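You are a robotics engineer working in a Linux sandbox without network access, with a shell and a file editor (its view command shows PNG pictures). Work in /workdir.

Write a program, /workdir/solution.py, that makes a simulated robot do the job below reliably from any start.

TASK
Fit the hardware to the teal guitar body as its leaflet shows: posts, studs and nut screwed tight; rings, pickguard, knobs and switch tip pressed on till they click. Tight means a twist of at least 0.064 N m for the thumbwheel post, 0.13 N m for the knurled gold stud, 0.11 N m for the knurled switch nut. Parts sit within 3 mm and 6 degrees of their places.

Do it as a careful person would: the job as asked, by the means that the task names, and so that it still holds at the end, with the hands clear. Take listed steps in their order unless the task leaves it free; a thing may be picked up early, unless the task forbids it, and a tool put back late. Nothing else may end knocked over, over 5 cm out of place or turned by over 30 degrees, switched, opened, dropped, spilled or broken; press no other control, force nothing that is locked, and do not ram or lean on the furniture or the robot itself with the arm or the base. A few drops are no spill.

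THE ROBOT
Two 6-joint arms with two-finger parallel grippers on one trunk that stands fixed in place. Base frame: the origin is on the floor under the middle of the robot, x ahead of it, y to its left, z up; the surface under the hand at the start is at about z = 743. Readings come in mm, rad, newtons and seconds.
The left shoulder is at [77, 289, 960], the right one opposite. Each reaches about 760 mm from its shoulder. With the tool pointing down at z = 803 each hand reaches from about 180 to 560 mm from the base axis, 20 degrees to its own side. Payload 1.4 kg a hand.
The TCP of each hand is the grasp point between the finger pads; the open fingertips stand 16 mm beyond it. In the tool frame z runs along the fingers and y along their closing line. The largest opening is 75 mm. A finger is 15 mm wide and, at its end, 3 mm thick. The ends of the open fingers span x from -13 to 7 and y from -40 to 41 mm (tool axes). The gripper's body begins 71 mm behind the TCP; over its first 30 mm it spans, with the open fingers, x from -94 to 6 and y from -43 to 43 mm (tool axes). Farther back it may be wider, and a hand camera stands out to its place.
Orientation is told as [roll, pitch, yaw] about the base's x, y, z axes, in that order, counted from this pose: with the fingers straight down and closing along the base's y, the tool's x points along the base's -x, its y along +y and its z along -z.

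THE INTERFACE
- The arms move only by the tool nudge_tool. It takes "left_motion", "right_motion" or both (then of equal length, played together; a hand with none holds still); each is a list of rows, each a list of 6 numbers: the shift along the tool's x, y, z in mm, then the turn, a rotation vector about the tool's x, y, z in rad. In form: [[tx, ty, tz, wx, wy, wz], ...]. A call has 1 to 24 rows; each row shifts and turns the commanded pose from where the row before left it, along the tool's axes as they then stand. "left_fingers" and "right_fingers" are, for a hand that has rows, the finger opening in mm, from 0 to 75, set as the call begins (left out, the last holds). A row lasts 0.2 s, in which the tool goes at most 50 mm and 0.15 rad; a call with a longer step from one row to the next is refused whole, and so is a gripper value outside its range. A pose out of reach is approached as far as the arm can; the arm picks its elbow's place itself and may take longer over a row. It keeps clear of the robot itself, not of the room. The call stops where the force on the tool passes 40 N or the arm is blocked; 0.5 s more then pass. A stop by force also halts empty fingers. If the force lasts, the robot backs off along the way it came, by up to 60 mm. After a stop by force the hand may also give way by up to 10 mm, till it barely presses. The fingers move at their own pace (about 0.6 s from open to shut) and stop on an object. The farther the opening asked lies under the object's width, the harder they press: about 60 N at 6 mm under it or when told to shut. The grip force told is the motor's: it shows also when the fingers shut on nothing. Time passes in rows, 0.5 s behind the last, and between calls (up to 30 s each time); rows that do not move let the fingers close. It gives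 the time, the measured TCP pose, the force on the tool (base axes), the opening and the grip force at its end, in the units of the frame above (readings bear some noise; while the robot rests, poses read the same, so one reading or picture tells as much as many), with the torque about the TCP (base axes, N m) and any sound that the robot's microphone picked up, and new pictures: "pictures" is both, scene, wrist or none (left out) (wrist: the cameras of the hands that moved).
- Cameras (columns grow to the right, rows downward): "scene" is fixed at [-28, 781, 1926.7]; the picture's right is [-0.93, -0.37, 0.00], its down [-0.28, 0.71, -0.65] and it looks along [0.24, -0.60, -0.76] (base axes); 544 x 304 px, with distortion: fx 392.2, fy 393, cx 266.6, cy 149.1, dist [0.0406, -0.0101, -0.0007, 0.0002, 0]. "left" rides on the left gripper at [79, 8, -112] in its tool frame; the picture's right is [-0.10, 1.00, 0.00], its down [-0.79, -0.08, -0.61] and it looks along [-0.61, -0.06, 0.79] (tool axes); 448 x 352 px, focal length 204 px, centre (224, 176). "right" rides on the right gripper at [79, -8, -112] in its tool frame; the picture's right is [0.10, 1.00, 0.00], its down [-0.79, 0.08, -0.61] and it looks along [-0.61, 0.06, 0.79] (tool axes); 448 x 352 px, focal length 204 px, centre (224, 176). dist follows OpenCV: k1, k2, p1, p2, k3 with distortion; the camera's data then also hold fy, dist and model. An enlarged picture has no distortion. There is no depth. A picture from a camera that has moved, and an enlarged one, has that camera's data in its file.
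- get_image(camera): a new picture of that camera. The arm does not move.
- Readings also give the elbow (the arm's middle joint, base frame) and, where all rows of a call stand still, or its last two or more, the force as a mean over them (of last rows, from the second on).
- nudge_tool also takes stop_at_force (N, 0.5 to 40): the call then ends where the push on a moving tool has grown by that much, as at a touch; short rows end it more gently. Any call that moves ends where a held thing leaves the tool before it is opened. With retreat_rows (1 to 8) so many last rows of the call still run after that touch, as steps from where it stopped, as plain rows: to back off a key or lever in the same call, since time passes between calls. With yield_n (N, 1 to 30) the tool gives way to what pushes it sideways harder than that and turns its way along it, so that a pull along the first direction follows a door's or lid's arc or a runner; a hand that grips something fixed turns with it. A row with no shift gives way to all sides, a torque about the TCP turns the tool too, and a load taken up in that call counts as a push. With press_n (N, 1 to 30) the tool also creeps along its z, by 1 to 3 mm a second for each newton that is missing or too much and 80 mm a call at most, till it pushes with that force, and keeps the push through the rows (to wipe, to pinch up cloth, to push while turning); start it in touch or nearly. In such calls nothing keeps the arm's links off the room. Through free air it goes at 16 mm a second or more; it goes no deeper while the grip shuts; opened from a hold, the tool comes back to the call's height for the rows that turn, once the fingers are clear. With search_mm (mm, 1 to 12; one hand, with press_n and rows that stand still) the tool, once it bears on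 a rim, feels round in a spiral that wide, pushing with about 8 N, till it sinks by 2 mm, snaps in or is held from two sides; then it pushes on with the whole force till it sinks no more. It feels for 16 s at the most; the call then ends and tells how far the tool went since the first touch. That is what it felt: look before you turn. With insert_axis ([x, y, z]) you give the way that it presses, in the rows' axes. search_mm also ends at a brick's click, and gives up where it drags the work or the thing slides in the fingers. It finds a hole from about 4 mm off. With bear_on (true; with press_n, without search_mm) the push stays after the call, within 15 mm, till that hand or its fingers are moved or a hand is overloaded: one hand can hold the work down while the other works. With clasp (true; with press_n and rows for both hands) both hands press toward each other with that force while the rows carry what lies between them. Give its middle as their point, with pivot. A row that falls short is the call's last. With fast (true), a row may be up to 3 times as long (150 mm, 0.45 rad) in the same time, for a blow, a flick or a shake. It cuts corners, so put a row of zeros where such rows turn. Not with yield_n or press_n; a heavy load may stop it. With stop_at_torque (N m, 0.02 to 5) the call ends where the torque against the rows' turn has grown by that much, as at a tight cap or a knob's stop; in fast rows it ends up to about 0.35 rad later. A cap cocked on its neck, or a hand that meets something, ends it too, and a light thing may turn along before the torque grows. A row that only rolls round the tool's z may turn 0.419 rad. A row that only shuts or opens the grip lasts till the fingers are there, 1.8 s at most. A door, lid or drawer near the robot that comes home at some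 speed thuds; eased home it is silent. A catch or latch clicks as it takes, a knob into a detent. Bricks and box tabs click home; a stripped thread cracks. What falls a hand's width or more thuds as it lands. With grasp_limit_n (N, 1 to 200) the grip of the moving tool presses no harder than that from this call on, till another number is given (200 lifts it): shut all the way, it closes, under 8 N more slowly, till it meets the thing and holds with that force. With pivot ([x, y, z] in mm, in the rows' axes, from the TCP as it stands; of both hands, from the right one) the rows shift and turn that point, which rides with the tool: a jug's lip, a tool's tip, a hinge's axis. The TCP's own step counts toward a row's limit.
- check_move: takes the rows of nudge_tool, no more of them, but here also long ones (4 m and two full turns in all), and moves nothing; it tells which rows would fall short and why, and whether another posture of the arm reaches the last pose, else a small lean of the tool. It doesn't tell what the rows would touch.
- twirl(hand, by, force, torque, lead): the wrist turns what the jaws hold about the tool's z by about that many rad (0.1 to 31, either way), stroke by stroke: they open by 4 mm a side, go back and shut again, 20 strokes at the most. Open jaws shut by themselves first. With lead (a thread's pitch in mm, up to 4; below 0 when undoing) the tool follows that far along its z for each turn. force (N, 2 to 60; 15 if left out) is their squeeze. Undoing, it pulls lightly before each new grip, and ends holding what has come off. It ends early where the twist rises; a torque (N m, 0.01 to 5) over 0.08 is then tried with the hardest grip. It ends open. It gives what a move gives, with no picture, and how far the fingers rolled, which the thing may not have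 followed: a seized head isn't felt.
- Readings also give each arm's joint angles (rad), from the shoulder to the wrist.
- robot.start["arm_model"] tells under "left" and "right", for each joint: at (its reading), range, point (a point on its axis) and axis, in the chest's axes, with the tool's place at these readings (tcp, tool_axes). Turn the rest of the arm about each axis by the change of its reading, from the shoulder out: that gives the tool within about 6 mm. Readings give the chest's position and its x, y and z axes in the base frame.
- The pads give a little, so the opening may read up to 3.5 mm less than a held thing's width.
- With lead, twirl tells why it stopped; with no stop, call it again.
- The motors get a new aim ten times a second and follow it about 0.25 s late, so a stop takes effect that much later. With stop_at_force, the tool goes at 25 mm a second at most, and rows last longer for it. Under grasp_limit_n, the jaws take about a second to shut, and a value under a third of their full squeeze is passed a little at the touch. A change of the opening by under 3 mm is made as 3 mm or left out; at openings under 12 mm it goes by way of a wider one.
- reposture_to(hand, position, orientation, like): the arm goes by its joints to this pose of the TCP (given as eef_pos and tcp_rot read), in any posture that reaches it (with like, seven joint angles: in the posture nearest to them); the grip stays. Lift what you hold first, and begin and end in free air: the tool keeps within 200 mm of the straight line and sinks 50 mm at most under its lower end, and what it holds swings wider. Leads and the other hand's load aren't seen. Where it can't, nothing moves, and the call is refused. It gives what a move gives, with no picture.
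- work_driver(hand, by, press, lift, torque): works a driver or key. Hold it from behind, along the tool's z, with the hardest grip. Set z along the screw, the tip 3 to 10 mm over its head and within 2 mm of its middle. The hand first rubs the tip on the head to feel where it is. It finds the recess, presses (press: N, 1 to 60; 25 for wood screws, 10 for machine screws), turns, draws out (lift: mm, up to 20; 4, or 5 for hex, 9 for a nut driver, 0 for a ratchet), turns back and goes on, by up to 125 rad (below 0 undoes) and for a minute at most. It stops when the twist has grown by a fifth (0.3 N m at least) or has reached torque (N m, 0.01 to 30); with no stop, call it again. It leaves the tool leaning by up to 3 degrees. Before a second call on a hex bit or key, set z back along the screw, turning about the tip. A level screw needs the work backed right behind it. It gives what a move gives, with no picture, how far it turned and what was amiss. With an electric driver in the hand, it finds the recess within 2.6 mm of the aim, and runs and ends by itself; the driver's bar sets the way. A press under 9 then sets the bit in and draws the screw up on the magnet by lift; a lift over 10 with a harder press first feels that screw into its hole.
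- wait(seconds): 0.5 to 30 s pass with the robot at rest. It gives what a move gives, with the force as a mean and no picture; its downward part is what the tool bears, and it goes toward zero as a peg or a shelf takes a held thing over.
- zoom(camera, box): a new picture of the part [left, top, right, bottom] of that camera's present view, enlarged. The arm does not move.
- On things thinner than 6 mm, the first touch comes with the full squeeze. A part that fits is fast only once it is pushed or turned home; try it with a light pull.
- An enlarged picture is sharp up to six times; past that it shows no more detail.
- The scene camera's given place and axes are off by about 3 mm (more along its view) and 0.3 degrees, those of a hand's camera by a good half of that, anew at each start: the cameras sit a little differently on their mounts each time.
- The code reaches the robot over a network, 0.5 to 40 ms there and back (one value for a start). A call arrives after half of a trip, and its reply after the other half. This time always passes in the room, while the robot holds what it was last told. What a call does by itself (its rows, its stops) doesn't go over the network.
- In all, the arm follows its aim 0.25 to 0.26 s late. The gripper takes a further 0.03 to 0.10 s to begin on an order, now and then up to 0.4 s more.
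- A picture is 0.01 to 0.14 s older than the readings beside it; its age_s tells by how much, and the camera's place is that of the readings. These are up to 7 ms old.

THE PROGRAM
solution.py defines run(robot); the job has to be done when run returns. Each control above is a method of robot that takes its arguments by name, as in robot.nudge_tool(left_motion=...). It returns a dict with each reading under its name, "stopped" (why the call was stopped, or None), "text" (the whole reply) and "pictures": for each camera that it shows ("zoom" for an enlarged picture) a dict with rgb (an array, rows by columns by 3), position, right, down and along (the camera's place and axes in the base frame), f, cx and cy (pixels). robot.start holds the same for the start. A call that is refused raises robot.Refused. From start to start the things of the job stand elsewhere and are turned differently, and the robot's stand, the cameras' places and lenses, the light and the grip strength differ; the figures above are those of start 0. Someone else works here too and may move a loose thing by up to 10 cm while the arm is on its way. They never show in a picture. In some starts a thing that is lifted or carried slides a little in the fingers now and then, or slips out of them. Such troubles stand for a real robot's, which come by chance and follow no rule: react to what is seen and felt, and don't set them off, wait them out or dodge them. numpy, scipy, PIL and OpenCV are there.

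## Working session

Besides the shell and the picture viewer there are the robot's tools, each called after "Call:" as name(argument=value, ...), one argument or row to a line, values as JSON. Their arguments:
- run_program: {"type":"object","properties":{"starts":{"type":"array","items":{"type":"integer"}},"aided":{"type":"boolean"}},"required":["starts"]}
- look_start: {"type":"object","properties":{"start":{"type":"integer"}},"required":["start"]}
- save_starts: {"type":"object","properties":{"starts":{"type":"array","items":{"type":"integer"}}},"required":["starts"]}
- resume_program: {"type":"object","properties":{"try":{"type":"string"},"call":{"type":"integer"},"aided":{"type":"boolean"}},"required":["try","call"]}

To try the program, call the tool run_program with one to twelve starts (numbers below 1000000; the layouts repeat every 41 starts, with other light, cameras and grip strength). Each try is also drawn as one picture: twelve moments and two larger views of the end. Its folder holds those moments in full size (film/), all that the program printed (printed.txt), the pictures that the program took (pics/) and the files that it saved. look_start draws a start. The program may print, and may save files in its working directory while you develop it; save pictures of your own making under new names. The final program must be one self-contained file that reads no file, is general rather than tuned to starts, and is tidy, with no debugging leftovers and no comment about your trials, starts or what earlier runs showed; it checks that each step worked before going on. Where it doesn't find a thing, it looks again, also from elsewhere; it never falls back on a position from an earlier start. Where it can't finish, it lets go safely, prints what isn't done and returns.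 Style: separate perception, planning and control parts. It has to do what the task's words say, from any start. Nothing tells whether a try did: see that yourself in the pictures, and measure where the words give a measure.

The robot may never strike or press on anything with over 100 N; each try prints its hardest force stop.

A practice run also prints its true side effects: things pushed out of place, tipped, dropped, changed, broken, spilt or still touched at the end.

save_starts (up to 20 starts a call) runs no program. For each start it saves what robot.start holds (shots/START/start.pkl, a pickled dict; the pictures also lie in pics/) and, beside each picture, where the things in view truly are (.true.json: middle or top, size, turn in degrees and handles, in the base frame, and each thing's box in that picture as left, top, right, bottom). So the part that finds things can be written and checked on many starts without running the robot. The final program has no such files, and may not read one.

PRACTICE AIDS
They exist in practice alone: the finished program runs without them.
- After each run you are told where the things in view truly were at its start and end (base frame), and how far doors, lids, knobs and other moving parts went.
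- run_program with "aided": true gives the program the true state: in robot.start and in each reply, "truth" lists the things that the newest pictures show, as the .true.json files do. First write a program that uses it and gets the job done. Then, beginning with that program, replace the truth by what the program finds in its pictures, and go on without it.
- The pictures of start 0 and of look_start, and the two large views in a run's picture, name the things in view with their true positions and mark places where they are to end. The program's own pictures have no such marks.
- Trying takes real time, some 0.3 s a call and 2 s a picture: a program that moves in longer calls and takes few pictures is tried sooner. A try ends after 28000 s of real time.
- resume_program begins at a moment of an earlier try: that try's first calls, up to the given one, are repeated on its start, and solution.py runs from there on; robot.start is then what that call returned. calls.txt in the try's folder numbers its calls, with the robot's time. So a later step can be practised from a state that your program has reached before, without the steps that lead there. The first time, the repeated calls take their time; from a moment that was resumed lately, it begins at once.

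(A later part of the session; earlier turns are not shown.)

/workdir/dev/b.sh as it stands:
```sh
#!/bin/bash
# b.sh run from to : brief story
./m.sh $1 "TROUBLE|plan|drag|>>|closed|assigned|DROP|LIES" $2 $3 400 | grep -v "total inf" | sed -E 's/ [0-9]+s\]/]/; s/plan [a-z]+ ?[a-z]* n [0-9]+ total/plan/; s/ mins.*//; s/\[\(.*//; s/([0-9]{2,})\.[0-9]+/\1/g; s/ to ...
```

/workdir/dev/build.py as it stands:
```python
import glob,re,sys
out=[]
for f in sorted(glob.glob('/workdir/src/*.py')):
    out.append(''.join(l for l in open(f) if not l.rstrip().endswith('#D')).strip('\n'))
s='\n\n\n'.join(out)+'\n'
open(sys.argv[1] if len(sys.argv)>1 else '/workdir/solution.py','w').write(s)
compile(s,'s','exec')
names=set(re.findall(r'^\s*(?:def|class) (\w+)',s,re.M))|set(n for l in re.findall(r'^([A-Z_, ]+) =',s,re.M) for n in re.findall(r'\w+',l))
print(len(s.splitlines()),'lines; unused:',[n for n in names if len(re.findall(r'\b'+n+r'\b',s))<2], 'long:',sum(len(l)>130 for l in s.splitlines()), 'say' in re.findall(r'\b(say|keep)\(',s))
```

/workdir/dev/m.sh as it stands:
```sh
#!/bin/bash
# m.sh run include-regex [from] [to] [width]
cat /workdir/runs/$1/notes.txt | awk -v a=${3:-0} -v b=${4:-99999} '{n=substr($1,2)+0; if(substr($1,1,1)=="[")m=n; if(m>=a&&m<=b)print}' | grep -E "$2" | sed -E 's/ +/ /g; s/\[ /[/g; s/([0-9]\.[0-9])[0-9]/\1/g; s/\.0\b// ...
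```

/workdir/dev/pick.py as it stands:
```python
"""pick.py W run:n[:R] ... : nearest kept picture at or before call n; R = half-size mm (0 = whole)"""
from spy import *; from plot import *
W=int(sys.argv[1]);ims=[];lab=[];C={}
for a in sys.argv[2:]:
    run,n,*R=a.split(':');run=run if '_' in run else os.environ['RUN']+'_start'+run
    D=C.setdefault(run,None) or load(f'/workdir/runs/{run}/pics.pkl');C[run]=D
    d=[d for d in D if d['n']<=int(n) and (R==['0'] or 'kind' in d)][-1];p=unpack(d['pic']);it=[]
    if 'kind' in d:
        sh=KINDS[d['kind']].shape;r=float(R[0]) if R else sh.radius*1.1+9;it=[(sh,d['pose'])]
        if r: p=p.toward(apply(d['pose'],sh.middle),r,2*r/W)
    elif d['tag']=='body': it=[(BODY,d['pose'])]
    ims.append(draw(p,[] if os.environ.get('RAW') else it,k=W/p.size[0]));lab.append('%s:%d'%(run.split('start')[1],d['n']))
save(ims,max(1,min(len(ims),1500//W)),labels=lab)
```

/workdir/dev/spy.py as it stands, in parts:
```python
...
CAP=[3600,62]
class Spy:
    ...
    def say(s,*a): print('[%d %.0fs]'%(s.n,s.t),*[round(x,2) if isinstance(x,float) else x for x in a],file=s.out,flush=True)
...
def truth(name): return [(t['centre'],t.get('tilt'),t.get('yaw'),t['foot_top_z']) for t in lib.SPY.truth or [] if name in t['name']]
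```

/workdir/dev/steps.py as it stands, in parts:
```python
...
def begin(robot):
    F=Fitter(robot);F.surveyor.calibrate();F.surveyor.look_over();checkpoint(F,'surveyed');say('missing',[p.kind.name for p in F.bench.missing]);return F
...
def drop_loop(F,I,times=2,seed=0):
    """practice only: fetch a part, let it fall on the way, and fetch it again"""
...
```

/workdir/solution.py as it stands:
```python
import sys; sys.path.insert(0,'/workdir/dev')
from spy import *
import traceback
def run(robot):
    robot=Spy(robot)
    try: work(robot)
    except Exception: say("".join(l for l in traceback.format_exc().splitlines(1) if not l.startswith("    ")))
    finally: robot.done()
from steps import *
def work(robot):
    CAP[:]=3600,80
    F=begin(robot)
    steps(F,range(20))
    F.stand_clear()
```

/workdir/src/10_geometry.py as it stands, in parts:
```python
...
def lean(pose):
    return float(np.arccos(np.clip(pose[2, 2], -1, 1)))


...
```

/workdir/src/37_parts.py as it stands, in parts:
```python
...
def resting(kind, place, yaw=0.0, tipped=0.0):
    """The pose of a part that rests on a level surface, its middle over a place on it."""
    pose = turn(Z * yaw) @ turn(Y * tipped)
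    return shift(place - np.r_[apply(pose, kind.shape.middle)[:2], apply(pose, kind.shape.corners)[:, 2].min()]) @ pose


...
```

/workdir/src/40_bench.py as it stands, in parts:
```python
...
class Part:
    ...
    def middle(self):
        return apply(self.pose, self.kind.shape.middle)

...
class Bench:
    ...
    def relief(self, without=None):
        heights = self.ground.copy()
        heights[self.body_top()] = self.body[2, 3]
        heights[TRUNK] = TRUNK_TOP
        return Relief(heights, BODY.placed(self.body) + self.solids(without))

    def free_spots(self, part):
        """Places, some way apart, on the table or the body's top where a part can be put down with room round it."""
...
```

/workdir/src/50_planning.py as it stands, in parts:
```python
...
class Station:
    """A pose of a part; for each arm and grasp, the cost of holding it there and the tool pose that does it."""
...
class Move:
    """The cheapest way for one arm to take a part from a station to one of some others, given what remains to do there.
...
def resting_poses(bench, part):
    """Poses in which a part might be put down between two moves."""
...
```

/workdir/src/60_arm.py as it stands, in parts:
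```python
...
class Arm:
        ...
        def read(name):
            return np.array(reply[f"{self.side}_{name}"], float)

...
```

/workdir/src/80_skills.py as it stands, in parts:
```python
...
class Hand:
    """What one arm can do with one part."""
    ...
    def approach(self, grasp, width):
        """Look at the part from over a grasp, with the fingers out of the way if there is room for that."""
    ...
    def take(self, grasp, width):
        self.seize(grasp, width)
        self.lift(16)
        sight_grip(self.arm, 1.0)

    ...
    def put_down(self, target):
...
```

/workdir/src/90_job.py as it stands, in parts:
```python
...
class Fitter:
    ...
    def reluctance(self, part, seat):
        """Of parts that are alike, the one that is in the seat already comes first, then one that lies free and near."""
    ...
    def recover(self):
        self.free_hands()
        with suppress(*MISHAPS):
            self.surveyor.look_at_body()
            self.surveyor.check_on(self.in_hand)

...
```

```bash
cd /workdir/dev; RUN=044 python pick.py 300 240:1458:70 212:1284:70 206:1364:35 206:1493:35 210:1433:35 210:1504:35 222:1613:45 222:1714:30 245:2035:35 219:632:35 2>&1 | head -c 600; ./m.sh 044_start240 "take|plan" 1425 1458 170| head -c 900; ./m.sh 044_start212 "take|plan" 1255 1284 170| head -c 900; ./b.sh 044_start214 1300 1560 | head -c 2200
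```

```text
[1437 1741s] plan pickguard n 145 total 8.3 pick 3.2 put 5.1 right w 38.9 tilt -0.2 -0.2 side 0 0 lean 0 0 from [574.8 -524.8 755.5] to 0 [389.1 -261.9 791.7] mins [inf 2
[1440 1750s] plan pickguard n 145 total 8.9 pick 3.1 put 0.5 right w 38.9 tilt -0.3 -0.3 side 0 0 lean 0 0 from [579 -525.2 756.4] to 135 [381.1 -499.6 740.8] mins [inf 3
[1443 1755s] take 11.9 [-1.1 0.4 2.6] [6.5 -1.7 -1. ]
[1450 1760s] take 0 [-2.1 1.2 -3] [5.5 -1.7 -1.7]
[1452 1761s] take 0 [0.3 -0.6 1.4] [-6.5 0.6 0.6]
[1458 1765s] take 0 [-1.4 -1.8 -4.6] [-0.5 1.5 -0.2]
[1458 1765s] TROUBLE the fingers do not get round the pickguard [('fit_part', 117), ('set_in', 92), ('fetch', 178), ('take', 109), ('seize', 99), ('straddle', 84)]
[1259 1432s] plan pickguard n 217 total 8.5 pick 2.9 put 0.5 right w 38.9 tilt -0.3 -0.3 side 0 0 lean 0 0 from [581.1 -514.6 754.4] to 195 [449.1 -491.6 740.2] mins [inf
[1264 1444s] plan pickguard n 217 total 8.8 pick 3.1 put 0.5 right w 38.9 tilt -0.3 -0.3 side 0 0 lean 0 0 from [583.5 -513.5 757.1] to 195 [449.1 -491.6 740.2] mins [inf
[1267 1451s] take 11.9 [-0.5 0.9 -1] [0.3 -0.1 -0.9]
[1272 1455s] take 0 [0.6 1.6 -1] [3. -1.7 -1.1]
[1278 1459s] take 0 [1.1 -2.1 0.4] [6.6 -1.3 -1.8]
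[1284 1463s] take 0 [-5.7 1 -7.5 ] [6.4 0.1 3.3]
[1284 1463s] TROUBLE the fingers do not get round the pickguard [('fit_part', 117), ('set_in', 92), ('fetch', 178), ('take', 109), ('seize', 99), ('straddle', 84)]
[1305] plan 7.5 pick 4.4 put 3 right w 46 tilt 0.3 0.3 side -0 0 lean 0 0 from [470 -621 743] to [460 -232 785]
[1315] closed 44 21 52 [0.7 -0.6 0]
[1353] >> nudge_tool {'heard': 'snap'}
[1362] drag pickup ring 12 [-43 49 0. ] tilt 0.9 side -0.5 [21. 0. 10]
[1368] dragged [4.1 -4. 2. ] [-42 43 2.1]
[1382] assigned pickup ring 0.9 [700 -648 749] 0
[1385] drag pickup ring 15 [-58 31 0. ] tilt 0.9 side -0.5 [21. 0. 10]
[1391] dragged [5.1 -4. 1.6] [-55 30 0.3]
[1405] assigned pickup ring 0.9 [701 -649 749] 0
[1408] drag pickup ring 15 [-25 -5.3 0. ] tilt 0.8 side -0.7 [21. 0. 8.1]
[1414] dragged [6.3 -1.7 3. ] [-14 0.5 8.9 ]
[1428] assigned pickup ring 0.9 [685 -643 750] 0
[1431] drag pickup ring 4.4 [-9.4 24 0. ] tilt 0.7 side -0.7 [3. -0. 2.1]
[1437] dragged [5.5 -1.3 -1.1] [-4.1 22 10]
[1450] assigned pickup ring 0.9 [686 -642 750] 0
[1453] drag pickup ring 5.2 [-40 22. 0. ] tilt 0.7 side -0.7 [6. -0. 2.1]
[1459] dragged [2.7 -1.7 -1.1] [-36 19 9.6]
[1472] assigned pickup ring 0.9 [687 -643 750] 0
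[1475] drag pickup ring 5.9 [-22 12 0. ] tilt 0.9 side -0.5 [6. 0. 4.6]
[1481] dragged [4.2 -1.8 -0.7] [-17 8.6 15]
[1494] assigned pickup ring 0.9 [673 -636 749] 0
[1499] drag pickup ring 1.5 [-22 12 0. ] tilt 0.7 side -0.6 [9. -0. 2]
[1507] dragged [2. -2.1 -0.9] [-16 8.6 11]
[1520] assigned pickup ring 0.9 [661 -630 749] 0
[1520] TROUBLE the pickup ring does not get to its place 
[1534] assigned pickup ring 0.8 [660 -630 749] 0
[1537] drag pickup ring 1 [-16 42 0. ] tilt 0.7 side -0.6 [3. -0. 2]
[1543] dragged [2.6 -1.7 -1.2] [-9.6 36 12]
[1556] assigned pickup ring 0.8 [654 -609 748] 0
[1559] drag pickup ring 0.7 [-9.9 24 0. ] tilt 0.7 side 0.4 [6. 0. 4.2]
```

View /workdir/v/a.png

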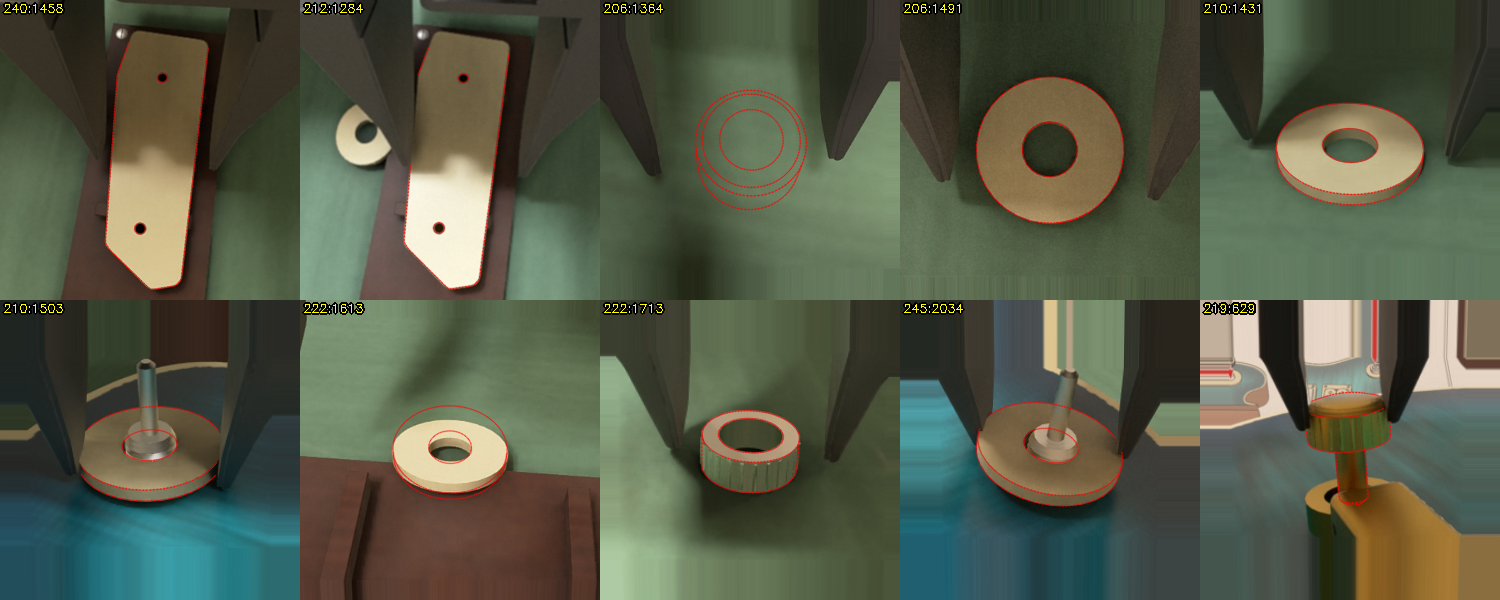

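```bash
cd /workdir/dev; ./b.sh 044_start214 1556 1760 | head -c 2000; cat /tmp/reg.txt; cp ../v/a.png ../v/b.png
```

```text
[1556] assigned pickup ring 0.8 [654 -609 748] 0
[1559] drag pickup ring 0.7 [-9.9 24 0. ] tilt 0.7 side 0.4 [6. 0. 4.2]
[1565] dragged [2.3 -1.7 0.1] [-3.2 18 11]
[1578] assigned pickup ring 0.9 [651 -598 748] 0
[1581] plan 17 pick 6.3 put 5.6 right w 10 tilt 0.7 0.7 side -0 0 lean 0 0 from [650 -598 744] to [472. -544. 740]
[1590] closed 8.4 5.5 16 [0.1 -0.3 -0.2]
[1603] plan 0.7 pick 0 put 0.7 right w 46 tilt -0 -0 side -0 0 lean 0 0 from [473 -545 743] to [462 -288 786]
[1608] closed 44 21 52 [-0.1 -0.6 2.5]
[1636] >> nudge_tool {'heard': 'snap'}
[1645] plan 11 pick 3.3 put 2.6 right w 44 tilt 0.5 0.5 side -0 0 lean 0 0 from [574 -532 757] to [458 -510 740]
[1660] closed 36 21 50 [-0.2 -0 0]
[1662] TROUBLE the pickguard cannot be put there as it is held 
[1682] assigned pickguard 0.9 [572 -524 757] 0
[1685] plan 8.3 pick 2.1 put 6.2 right w 38 tilt 0.5 0.5 side -0 -0 lean 0 0 from [576 -527 756] to [391 -261 792]
[1695] closed 37 18 44 [-0.9 0.1 -0.2]
[1728] >> nudge_tool {'heard': 'snap'}
[1740] plan 0.5 pick 0 put 0.5 left w 25 tilt -0 -0 side 0 -0 lean 0 0 from [421 103 738] to [380 -107 786]
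[1751] closed 23 12 31 [-1.3 0.8 -0]
```

```bash
cd /workdir; cat dev/head.txt - > solution.py <<'E'
from steps import *
def work(robot):
    CAP[:]=430,11
    F=begin(robot);b=F.bench;arms=F.robot.arms
    part=min((p for p in b.parts if p.kind is RING),key=lambda p:F.reluctance(p,STEPS[9][1]));R=b.relief(part)
    for k in range(2):
        S=[Station(RING,resting(RING,s,y,np.pi/2),arms,b,R) for s in b.free_spots(part) if s[2]<b.table+1 for y in np.arange(12)*np.pi/6]
        flat=[Station(RING,q,arms,b,R) for q in resting_poses(b,part)]
        best=np.min([s.costs for s in S],0);rem=[0]*len(S)+[(f.costs+best).min()+4 for f in flat]
        m=Move(RING,arms,Station(RING,part.pose,arms,b,R),S+flat,rem);h=Hand(F.robot,m.arm,part);F.in_hand=part
        h.approach(m.grasp,m.width);h.take(m.grasp,m.width)
        with suppress(Trouble): h.put_down(m.target)
        say('LIES',truth('ring'))
        if lean(m.target)>1: break
    part.pose=resting(RING,np.r_[part.middle[:2],b.table]);F.recover()
    F.reluctance=lambda p,s:0 if p is part else 1e9
    drop_loop(F,[9],0);say('LIES',truth('ring'))
    drop_loop(F,[17,12,18,0],0)
E
```

```text
(no output)
```

Call:
run_program(
  starts=[5,11,7],
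  aided=true,
)

```text
start 5: the program ran to its end; ended at 452 s after 388 calls; force stops 0; side effects: none; picture: runs/045_start5/film.png
truly, at the start (base frame, mm): cream humbucker middle [264.0, -410.0, 751.0], turned -88.0 degrees; silver humbucker middle [229.0, -262.0, 751.0], turned -99.0 degrees; black humbucker middle [232.0, -336.0, 751.0], turned -101.0 degrees; saddle bridge middle [534.0, 341.0, 746.0], turned 4.0 degrees; gold tailpiece middle [661.0, 331.0, 747.0], turned 17.0 degrees; round switch plate middle [623.0, -274.0, 741.0], turned -34.0 degrees; thumbwheel post middle [468.0, 333.0, 755.0], turned -131.0 degrees; thumbwheel post middle [265.0, 500.0, 755.0], turned 126.0 degrees; knurled gold stud middle [423.0, 355.0, 753.0], turned 34.0 degrees; knurled gold stud middle [301.0, 445.0, 753.0], turned -105.0 degrees; pickup ring middle [335.0, -260.0, 744.0], turned -91.0 degrees; pickup ring middle [361.0, -350.0, 744.0], turned -179.0 degrees; pickup ring middle [395.0, -461.0, 744.0], turned -77.0 degrees; cream pickguard middle [486.0, -315.0, 755.0], turned -90.0 degrees; amber volume knob middle [211.0, 309.0, 748.0], turned 98.0 degrees; amber volume knob middle [213.0, 454.0, 748.0], turned -161.0 degrees
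truly, at the end (base frame, mm): cream humbucker middle [264.0, -410.0, 751.0], turned -88.0 degrees; silver humbucker middle [229.0, -262.0, 751.0], turned -99.0 degrees; black humbucker middle [232.0, -336.0, 751.0], turned -101.0 degrees; saddle bridge middle [534.0, 341.0, 746.0], turned 4.0 degrees; gold tailpiece middle [661.0, 331.0, 747.0], turned 17.0 degrees; round switch plate middle [565.0, -243.0, 741.0], turned -5.0 degrees; thumbwheel post middle [459.0, 321.0, 755.0], turned -131.0 degrees; thumbwheel post middle [265.0, 500.0, 755.0], turned 126.0 degrees; knurled gold stud middle [423.0, 355.0, 753.0], turned 34.0 degrees; knurled gold stud middle [301.0, 445.0, 753.0], turned -105.0 degrees; pickup ring middle [574.0, -338.0, 744.0], turned -1.0 degrees; pickup ring middle [361.0, -350.0, 744.0], turned -179.0 degrees; pickup ring middle [395.0, -461.0, 744.0], turned -77.0 degrees; cream pickguard middle [484.0, -315.0, 755.0], turned -90.0 degrees; amber volume knob middle [211.0, 309.0, 748.0], turned 98.0 degrees; amber volume knob middle [213.0, 454.0, 748.0], turned -161.0 degrees
Trying again: the hands have no way to move the pickup ring.
Trying again: the switch nut is not where it was.

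start 11: the program ran to its end; ended at 501 s after 376 calls; force stops 0; side effects: none; picture: runs/045_start11/film.png
truly, at the start (base frame, mm): cream humbucker middle [258.0, -636.0, 751.0], turned 51.0 degrees; silver humbucker middle [199.0, -441.0, 751.0], turned -91.0 degrees; black humbucker middle [273.0, -501.0, 751.0], turned -96.0 degrees; saddle bridge middle [364.0, 275.0, 746.0], turned 75.0 degrees; gold tailpiece middle [638.0, 145.0, 747.0], turned 107.0 degrees; round switch plate middle [203.0, -500.0, 741.0], turned 174.0 degrees; thumbwheel post middle [438.0, 155.0, 748.0], turned -95.0 degrees; thumbwheel post middle [227.0, 173.0, 755.0], turned 80.0 degrees; knurled gold stud middle [276.0, 300.0, 753.0], turned 101.0 degrees; knurled gold stud middle [328.0, 93.0, 753.0], turned -149.0 degrees; pickup ring middle [374.0, -485.0, 744.0], turned -96.0 degrees; pickup ring middle [388.0, -596.0, 744.0], turned -25.0 degrees; pickup ring middle [605.0, -484.0, 744.0], turned -4.0 degrees; cream pickguard middle [492.0, -516.0, 755.0], turned -84.0 degrees; amber volume knob middle [489.0, 200.0, 748.0], turned -179.0 degrees; amber volume knob middle [241.0, 258.0, 748.0], turned -95.0 degrees
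truly, at the end (base frame, mm): cream humbucker middle [258.0, -636.0, 751.0], turned 51.0 degrees; silver humbucker middle [199.0, -441.0, 751.0], turned -91.0 degrees; black humbucker middle [273.0, -501.0, 751.0], turned -96.0 degrees; saddle bridge middle [364.0, 275.0, 746.0], turned 75.0 degrees; gold tailpiece middle [638.0, 145.0, 747.0], turned 107.0 degrees; round switch plate middle [200.0, -508.0, 741.0], turned 161.0 degrees; thumbwheel post middle [393.0, -33.0, 800.0], turned 168.0 degrees; thumbwheel post middle [227.0, 173.0, 755.0], turned 80.0 degrees; knurled gold stud middle [276.0, 300.0, 753.0], turned 101.0 degrees; knurled gold stud middle [328.0, 93.0, 753.0], turned -149.0 degrees; pickup ring middle [305.0, -578.0, 744.0], turned 179.0 degrees; pickup ring middle [389.0, -596.0, 744.0], turned -25.0 degrees; pickup ring middle [605.0, -484.0, 744.0], turned -4.0 degrees; cream pickguard middle [492.0, -517.0, 755.0], turned -84.0 degrees; amber volume knob middle [489.0, 200.0, 748.0], turned -179.0 degrees; amber volume knob middle [241.0, 258.0, 748.0], turned -95.0 degrees

start 7: the program ran to its end; ended at 506 s after 394 calls; force stops 0; side effects: none; picture: runs/045_start7/film.png
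truly, at the start (base frame, mm): cream humbucker middle [368.0, -648.0, 751.0], turned 54.0 degrees; silver humbucker middle [376.0, -468.0, 751.0], turned 115.0 degrees; black humbucker middle [369.0, -568.0, 751.0], turned -103.0 degrees; saddle bridge middle [427.0, 317.0, 746.0], turned 32.0 degrees; gold tailpiece middle [557.0, 256.0, 747.0], turned -172.0 degrees; round switch plate middle [549.0, -509.0, 746.0], turned 15.0 degrees; thumbwheel post middle [634.0, 127.0, 755.0], turned 164.0 degrees; thumbwheel post middle [387.0, 60.0, 755.0], turned -113.0 degrees; knurled gold stud middle [422.0, 203.0, 753.0], turned 24.0 degrees; knurled gold stud middle [557.0, 68.0, 753.0], turned 87.0 degrees; pickup ring middle [475.0, -472.0, 744.0], turned -90.0 degrees; pickup ring middle [490.0, -557.0, 744.0], turned 88.0 degrees; pickup ring middle [474.0, -629.0, 744.0], turned -98.0 degrees; cream pickguard middle [586.0, -514.0, 755.0], turned -90.0 degrees; amber volume knob middle [413.0, 158.0, 748.0], turned 172.0 degrees; amber volume knob middle [624.0, 59.0, 748.0], turned 38.0 degrees
truly, at the end (base frame, mm): cream humbucker middle [368.0, -648.0, 751.0], turned 54.0 degrees; silver humbucker middle [376.0, -468.0, 751.0], turned 115.0 degrees; black humbucker middle [369.0, -568.0, 751.0], turned -103.0 degrees; saddle bridge middle [427.0, 317.0, 746.0], turned 32.0 degrees; gold tailpiece middle [557.0, 256.0, 747.0], turned -172.0 degrees; round switch plate middle [506.0, -463.0, 741.0], turned 75.0 degrees; thumbwheel post middle [634.0, 127.0, 755.0], turned 164.0 degrees; thumbwheel post middle [346.0, 50.0, 755.0], turned 80.0 degrees; knurled gold stud middle [422.0, 203.0, 753.0], turned 24.0 degrees; knurled gold stud middle [557.0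, 68.0, 753.0], turned 87.0 degrees; pickup ring middle [355.0, 117.0, 744.0], turned 59.0 degrees; pickup ring middle [490.0, -557.0, 744.0], turned 88.0 degrees; pickup ring middle [474.0, -629.0, 744.0], turned -98.0 degrees; cream pickguard middle [585.0, -507.0, 755.0], turned -84.0 degrees; amber volume knob middle [413.0, 158.0, 748.0], turned 172.0 degrees; amber volume knob middle [624.0, 59.0, 748.0], turned 38.0 degrees
```

```bash
cd /workdir/dev; cat /tmp/reg.txt | cut -c1-200; for s in 5 11 7; do echo == $s; ./m.sh 045_start$s "TROUBLE|plan|closed|assigned|LIES|screws|Error" 142 999 400 | grep -v "total inf" | sed -E 's/ [0-9]+s\]/]/; s/ n [0-9]+ total//; s/ from.*//; s/\[\(.fit.*//; s/\[\(.get.*//; s/([0-9]{2,})\.[0-9]+/\1/g' | awk '{k=$2; if(k==p&&(k=="plan")){l=$0}else{if(l)print l;l=$0};p=k}END{print l}'| cut -c1-150 | head -c 2600; done
```

```text
206 50 miss [] 0 diff [] low [('bridge', 0.73), ('thumbwheel post', 0.73)]
208 106 miss [] 0 diff [] low [('thumbwheel post', 0.57), ('black knob', 0.73)]
210 80 miss [] 0 diff [] low [('black knob', 0.82), ('gold stud', 0.85)]
212 121 miss [] 0 diff [] low [('thumbwheel post', 0.79), ('cream humbucker', 0.83)]
214 65 miss [] 0 diff [] low [('thumbwheel post', 0.73), ('switch nut', 0.78)]
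216 74 miss [] 0 diff [] low [('thumbwheel post', 0.67), ('switch nut', 0.83)]
218 64 miss [] 0 diff [] low [('thumbwheel post', 0.78), ('switch nut', 0.8)]
219 102 miss [] 0 diff [] low [('cream humbucker', 0.59), ('switch nut', 0.7)]
== 5
[164] closed 8.7 5.5 16 [-0.9 -0.3 1.4 ]
[175] LIES [([632, -457, 744], 0, -67, [740, 748]), ([361, -350, 744], 0, -179, [740, 748]), ([395, -461, 744], 0, -77, [740, 748])]
[195] assigned pickup ring 0.9 [631 -451 744] 0
[195] TROUBLE the hands have no way to move the pickup ring 
[213] assigned pickup ring 0.8 [632 -451 745] 0
[216] plan pickup ring 34 pick 12 put 4.1 right w 10 tilt 0.9 0.4 side 0 0 lean 0 0.4
[229] closed 8.4 5.5 16 [3.9 -0.1 0.5]
[243] plan pickup ring 0.7 pick 0.7 put 0 right w 46 tilt 0 -0 side -0 0 lean 0 0
[255] closed 44 21 52 [1.8 -0.1 0.2]
[271] LIES [([574, -338, 744], 0, -1, [740, 748]), ([361, -350, 744], 0, -179, [740, 748]), ([395, -461, 744], 0, -77, [740, 748])]
[274] plan switch plate 3.9 pick 1 put 2.9 right w 34 tilt 0.3 0.3 side -0 0 lean 0 0
[283] closed 31 16 40 [-0.9 -0.3 6]
[300] plan pickguard 0.1 pick 0 put 0 right w 38 tilt 0 0 side -0 0 lean 0 0
[307] closed 38 18 44 [-0.1 0.2 0.7]
[312] plan switch nut 4.4 pick 0.6 put 3.8 left w 19 tilt -0.4 -0.3 side -0 0 lean 0 0
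[317] TROUBLE the switch nut is not where it was 
[333] assigned switch nut 0.7 [351 489 740] 0
[337] plan switch nut 4.4 pick 0.6 put 3.7 left w 19 tilt -0.3 -0.3 side 0 0 lean 0 0
[347] closed 16 9.6 25 [0.6 -1 1.1]
[367] plan thumbwheel post 0 pick 0 put 0 left w 17 tilt -0 -0 side 0 0 lean 0 0
[374] closed 15 8.7 23 [-0.2 -0.1 0.5]
== 11
[149] closed 44 21 52 [-0.5 0.2 0.4]
[159] LIES [([369, -483, 744], 0, -151, [740, 748]), ([388, -596, 744], 0, -25, [740, 748]), ([605, -484, 744], 0, -4, [740, 748])]
[159] plan pickup ring 15 pick 8.6 put 6.8 right w 10 tilt -0.6 0.9 side 0 0 lean 0 1.5
[184] closed 8.6 5.5 16 [-0.2 1.2 2.2]
[195] LIES [([309, -598, 744], 0, -106, [740, 748]), ([389, -596, 744], 0, -25, [740, 748]), ([605, -484, 744], 0, -4, [740, 748])]
[215] assigned pickup ring 0.7 [317 -598 745. ] 0
[218] plan pickup ring 5.5 pick 4.2 put 1.3 right w 46 tilt 0.2 0.2 side -0 0 lean 0 0
[225] closed 44 21 52 [0.1 0.4 0.9]
[239] LIES [([305, -578, 744], 0, 179, [740, 748]), ([389, -596, 744], 0, -25, [740, 748]), ([605, -484, 744], 0, -4, [740, 748])]
[243] plan switch plate 0.5 pick 0.4 put 0.1 right w 34 tilt -0 -0 side -0 0 lean 0 0
[250] closed 32 16 40 [-0.6 0.5 5.8]
[267] plan pickguard 0.6 pick 0.4 put 0.2 right w 38 tilt 0.1 0 side -0 -0 lean 0 0
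[273] closed 37 18 44 [0.9 -0.2 2.4]
[282] plan switch nut 0 pick 0 put 0 right w 19 tilt -0 -0 side 0 -0 lean 0 0
[293] closed 17 9.6 25 [0.8 0.5 -0.1]
[313] plan thumbwheel post 23 pick 1.3 put 4.3 left w 17 tilt -0.3 0.9 side 0 -0 lean 1.5 0.3
[335] closed 15 8.7 23 [-0.8 0.3 0.5 ]
[355] plan thumbwheel post 0 pick 0 put 0 right w 17 tilt 0 -0 side 0 -0 lean 0 0
[363] closed 15 8.7 23 [0.1 0 -0]
== 7
[149] closed 44 21 52 [-0 0.6 0.7]
[160] LIES [([355, 118, 744], 0, -30, [740, 748]), ([490, -557, 744], 0, 88, [740, 748]), ([474, -629, 744], 0, -98, [740, 748])]
[160] plan pickup ring 12 pick 6.2 put 6.1 left w 10 tilt 0.8 -0.7 side 0 0 lean 0 1.5
[175] closed 8.4 5.5 16 [0.1 0.2 0.3 ]
[186] LIES [([640, 331, 744], 0, 120, [740, 748]), ([490, -557, 744], 0, 88, [740, 748]), ([474, -629, 744], 0, -98, [740, 748])]
[210] assigned pickup ring 0.7 [626 341 741] 0
[213] plan pickup ring 7.3 pick 1.1 put 0.7 left w 46 tilt 0.4 0.4 side 0 0 lean 0 0
[221] closed 44 21 52 [1.1 -0 0.6]
[238] plan pickup ring 0.6 pick 0.6 put 0 right w 46 tilt 0 -0 side -0 0 lean 0 0
[245] closed 44 21 52 [0.1 0 -0]
[259] LIES [([355, 117, 744], 0, 59, [740, 748]), ([490, -557, 744], 0, 88, [740, 748]), ([474, -629, 744], 0, -98, [740, 748])]
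[263] plan switch plate 1.2 pick 1.2 put 0 right w 34 tilt 0.2 -0 side -0 -0 lean 0.2 0
[273] closed 32 16 40 [-0.5 0.6 0.1]
[290] plan pickguard 5.5 pick 3.1 put 2.3 right w 38 tilt -0.3 -0.3 side 0 0 lean 0 0
[306] closed 37 18 44 [-0.5 0.3 0.4]
[317] plan switch nut 5.6 pick 0.3 put 0.1 left w 19 tilt -0.1 -0.1 side 0 0 lean 0 0
[329] closed 16 9.6 25 [-0.2 0.5 -0.1]
[347] plan switch nut 0.7 pick 0 put 0.7 right w 19 tilt 0 -0 side -0 -0 lean 0 0
[352] closed 16 9.6 25 [-1.1 -1 0.6]
[373] plan thumbwheel post 0 pick 0 put 0 right w 17 tilt -0 0 side 0 0 lean 0 0
[379] closed 15 8.7 23 [1.2 1.3 0.1]
```

```bash
cd /workdir; python dev/build.py; head -n 24 solution.py; python -m pyflakes solution.py 2>&1 | head; grep -nE "os\.|open\(|say\(|keep\(|pickle|environ|#D|TODO|start ?[0-9]" solution.py | head; awk 'length>130{print FILENAME":"NR": "length}' solution.py; python - <<'E'
import ast,builtins,symtable
s=open('/workdir/solution.py').read();g={};exec(compile(s,'s','exec'),g)
def walk(t):
    for y in t.get_symbols():
        if y.is_global() and y.is_referenced() and y.get_name() not in g and not hasattr(builtins,y.get_name()): print('undefined',y.get_name(),t.get_name())
        if t.get_type()=='function' and y.is_local() and not y.is_referenced() and not y.get_name().startswith(('_','.')) and y.get_name()!='self' and not any(y.get_name() in c.get_identifiers() for c in t.get_children()): print('unused local',y.get_name(),t.get_name())
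    for c in t.get_children(): walk(c)
walk(symtable.symtable(s,'s','exec'))
import re
for n in ast.parse(s).body:
    if isinstance(n,(ast.Import,ast.ImportFrom)):
        for a in n.names:
            k=a.asname or a.name
            if len(re.findall(r'\b'+k+r'\b',s))<2: print('unused import',k)
E
cat /tmp/reg.txt | tail -n 4 | cut -c1-200; pgrep -f d139
```

```text
2955 lines; unused: ['__call__'] long: 6 False
"""Fit the hardware to the teal guitar body, in the order of its leaflet."""

from contextlib import suppress
from copy import copy
from functools import cache, cached_property
from itertools import product

import cv2
import numpy as np
from scipy.interpolate import CubicSpline
from scipy.optimize import least_squares, linear_sum_assignment
from scipy.spatial import ConvexHull
from scipy.spatial.distance import cdist
from scipy.spatial.transform import Rotation


class Trouble(Exception):
    """A step did not go as planned."""


class Lost(Trouble):
    """A part is not where it was thought to be."""


python3.13: No module named pyflakes
2845:    def reopen(self, kind):
2855:            self.reopen(TAILPIECE)
2860:        seats = self.reopen(STUD)
2863:        self.persist(self.jog, TAILPIECE, *self.reopen(TAILPIECE))
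solution.py:1260: 132
solution.py:1356: 133
solution.py:1357: 131
solution.py:1470: 131
solution.py:2560: 137
solution.py:2633: 132
undefined sign top
undefined x top
undefined y top
undefined z top
undefined name top
undefined colour top
undefined side top
undefined kind top
undefined place top
undefined places top
undefined height top
undefined point top
undefined solid top
unused local low block
unused local high block
unused local mitre loft
unused local pose placed
unused local sign finger_solids
unused local z finger_solids
unused local thick finger_solids
unused local opening hand_solids
unused local width across
unused local askew across
unused local askew guard_grips
unused local pose match_body
unused local reach match_body
unused local field match_body
unused local middle variations
unused local place at_rest
unused local picture best_attitude
unused local level best_attitude
unused local screens best_attitude
unused local place likely_places
unused local part assign
unused local without solids
unused local place around
unused local radius around
unused local foot beside
unused local per_mm sight_grip
unused local tool picking_opening
unused local relief picking_opening
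unused local place edgewise_grasps
unused local openings __init__
unused local afloat __init__
unused local ways resting_poses
unused local pivots tipping_poses
unused local back best_drag
unused local relief spare_place
unused local corners spare_place
unused local rise within_reach
unused local inward within_reach
unused local speed paced
unused local along paced
unused local speed route
unused local eye viewpoint
unused local yaw viewpoint
unused local tilt viewpoint
unused local roll facing
unused local outward facing
unused local tips __init__
unused local robot __init__
unused local sweep stroke
unused local sink stroke
unused local kind reopen
216 74 miss [] 0 diff [] low [('thumbwheel post', 0.67), ('switch nut', 0.83)]
218 64 miss [] 0 diff [] low [('thumbwheel post', 0.78), ('switch nut', 0.8)]
219 102 miss [] 0 diff [] low [('cream humbucker', 0.59), ('switch nut', 0.7)]
222 54 miss [] 0 diff [] low [('black knob', 0.79), ('thumbwheel post', 0.81)]
28324
```

```bash
pkill -f d139; cd /workdir && wc -l solution.py && python -c "import ast;ast.parse(open('solution.py').read());print('ok')" && grep -n "open(\|pickle\|np.save\|imwrite\|truth" solution.py | head; cp solution.py solution_v046.py; head -c 3000 solution.py
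```

```text
2955 solution.py
ok
2845:    def reopen(self, kind):
2855:            self.reopen(TAILPIECE)
2860:        seats = self.reopen(STUD)
2863:        self.persist(self.jog, TAILPIECE, *self.reopen(TAILPIECE))
"""Fit the hardware to the teal guitar body, in the order of its leaflet."""

from contextlib import suppress
from copy import copy
from functools import cache, cached_property
from itertools import product

import cv2
import numpy as np
from scipy.interpolate import CubicSpline
from scipy.optimize import least_squares, linear_sum_assignment
from scipy.spatial import ConvexHull
from scipy.spatial.distance import cdist
from scipy.spatial.transform import Rotation


class Trouble(Exception):
    """A step did not go as planned."""


class Lost(Trouble):
    """A part is not where it was thought to be."""


# =====================================================================================================
# GEOMETRY: poses are 4 x 4 matrices in mm; shapes are edge samples, convex solids and coloured patches
# =====================================================================================================

X, Y, Z = np.eye(3)


def unit(v):
    v = np.asarray(v, float)
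    return v / (np.linalg.norm(v, axis=-1, keepdims=True) + 1e-12)


def length(v):
    return float(np.linalg.norm(v))


def wrap(angle, period=2 * np.pi):
    return (angle + period / 2) % period - period / 2


def shift(*v):
    pose = np.eye(4)
    pose[:3, 3] = np.hstack(v)
    return pose


def turn(vector):
    pose = np.eye(4)
    pose[:3, :3] = cv2.Rodrigues(np.asarray(vector, float))[0]
    return pose


def turn_about(point, vector):
    return shift(point) @ turn(vector) @ shift(-np.asarray(point))


def rotvec(pose):
    return Rotation.from_matrix(pose[:3, :3]).as_rotvec()


def swing(a, b):
    """The least rotation vector that takes direction a to direction b."""
    axis = np.cross(unit(a), unit(b))
    return unit(axis) * np.arctan2(length(axis), unit(a) @ unit(b))


def inverse(pose):
    out = np.eye(4)
    out[:3, :3] = pose[:3, :3].T
    out[:3, 3] = -pose[:3, :3].T @ pose[:3, 3]
    return out


def apply(pose, points):
    return np.asarray(points, float) @ pose[:3, :3].T + pose[:3, 3]


def origin(pose):
    return pose[:3, 3].copy()


def heading(pose):
    return float(np.arctan2(pose[1, 0], pose[0, 0]))


def lean(pose):
    return float(np.arccos(np.clip(pose[2, 2], -1, 1)))


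def upright(pose):
    return turn_about(origin(pose), swing(pose[:3, 2], Z)) @ pose


def blend(a, b, share):
    pose = turn(share * rotvec(b @ inverse(a))) @ a
    pose[:3, 3] = (1 - share) * a[:3, 3] + share * b[:3, 3]
    return pose


def eased(count):
    """Shares of a way, in a little more than so many steps, that begin and end gently."""
    shares = np.linspace(0, 1, int(count) + 2)[1:]
    return 0.4 * shares + 0.3 * (1 - np.cos(np.pi * shares))


def circle(radius, x=0.0, y=0.0, sides=36, phase=0.0):
    angle = phase + np.arange(sides) * 2 * np.pi / sides
    return np.c_[x + radius * np.cos(angle), y + radius * np.sin(angle)]


def oblong(width, depth, radius=0.01, x=0.0, y=0.0):
    """A rectangle with rounded corners, anticlockwise."""
    arc = np.linspace(0
```

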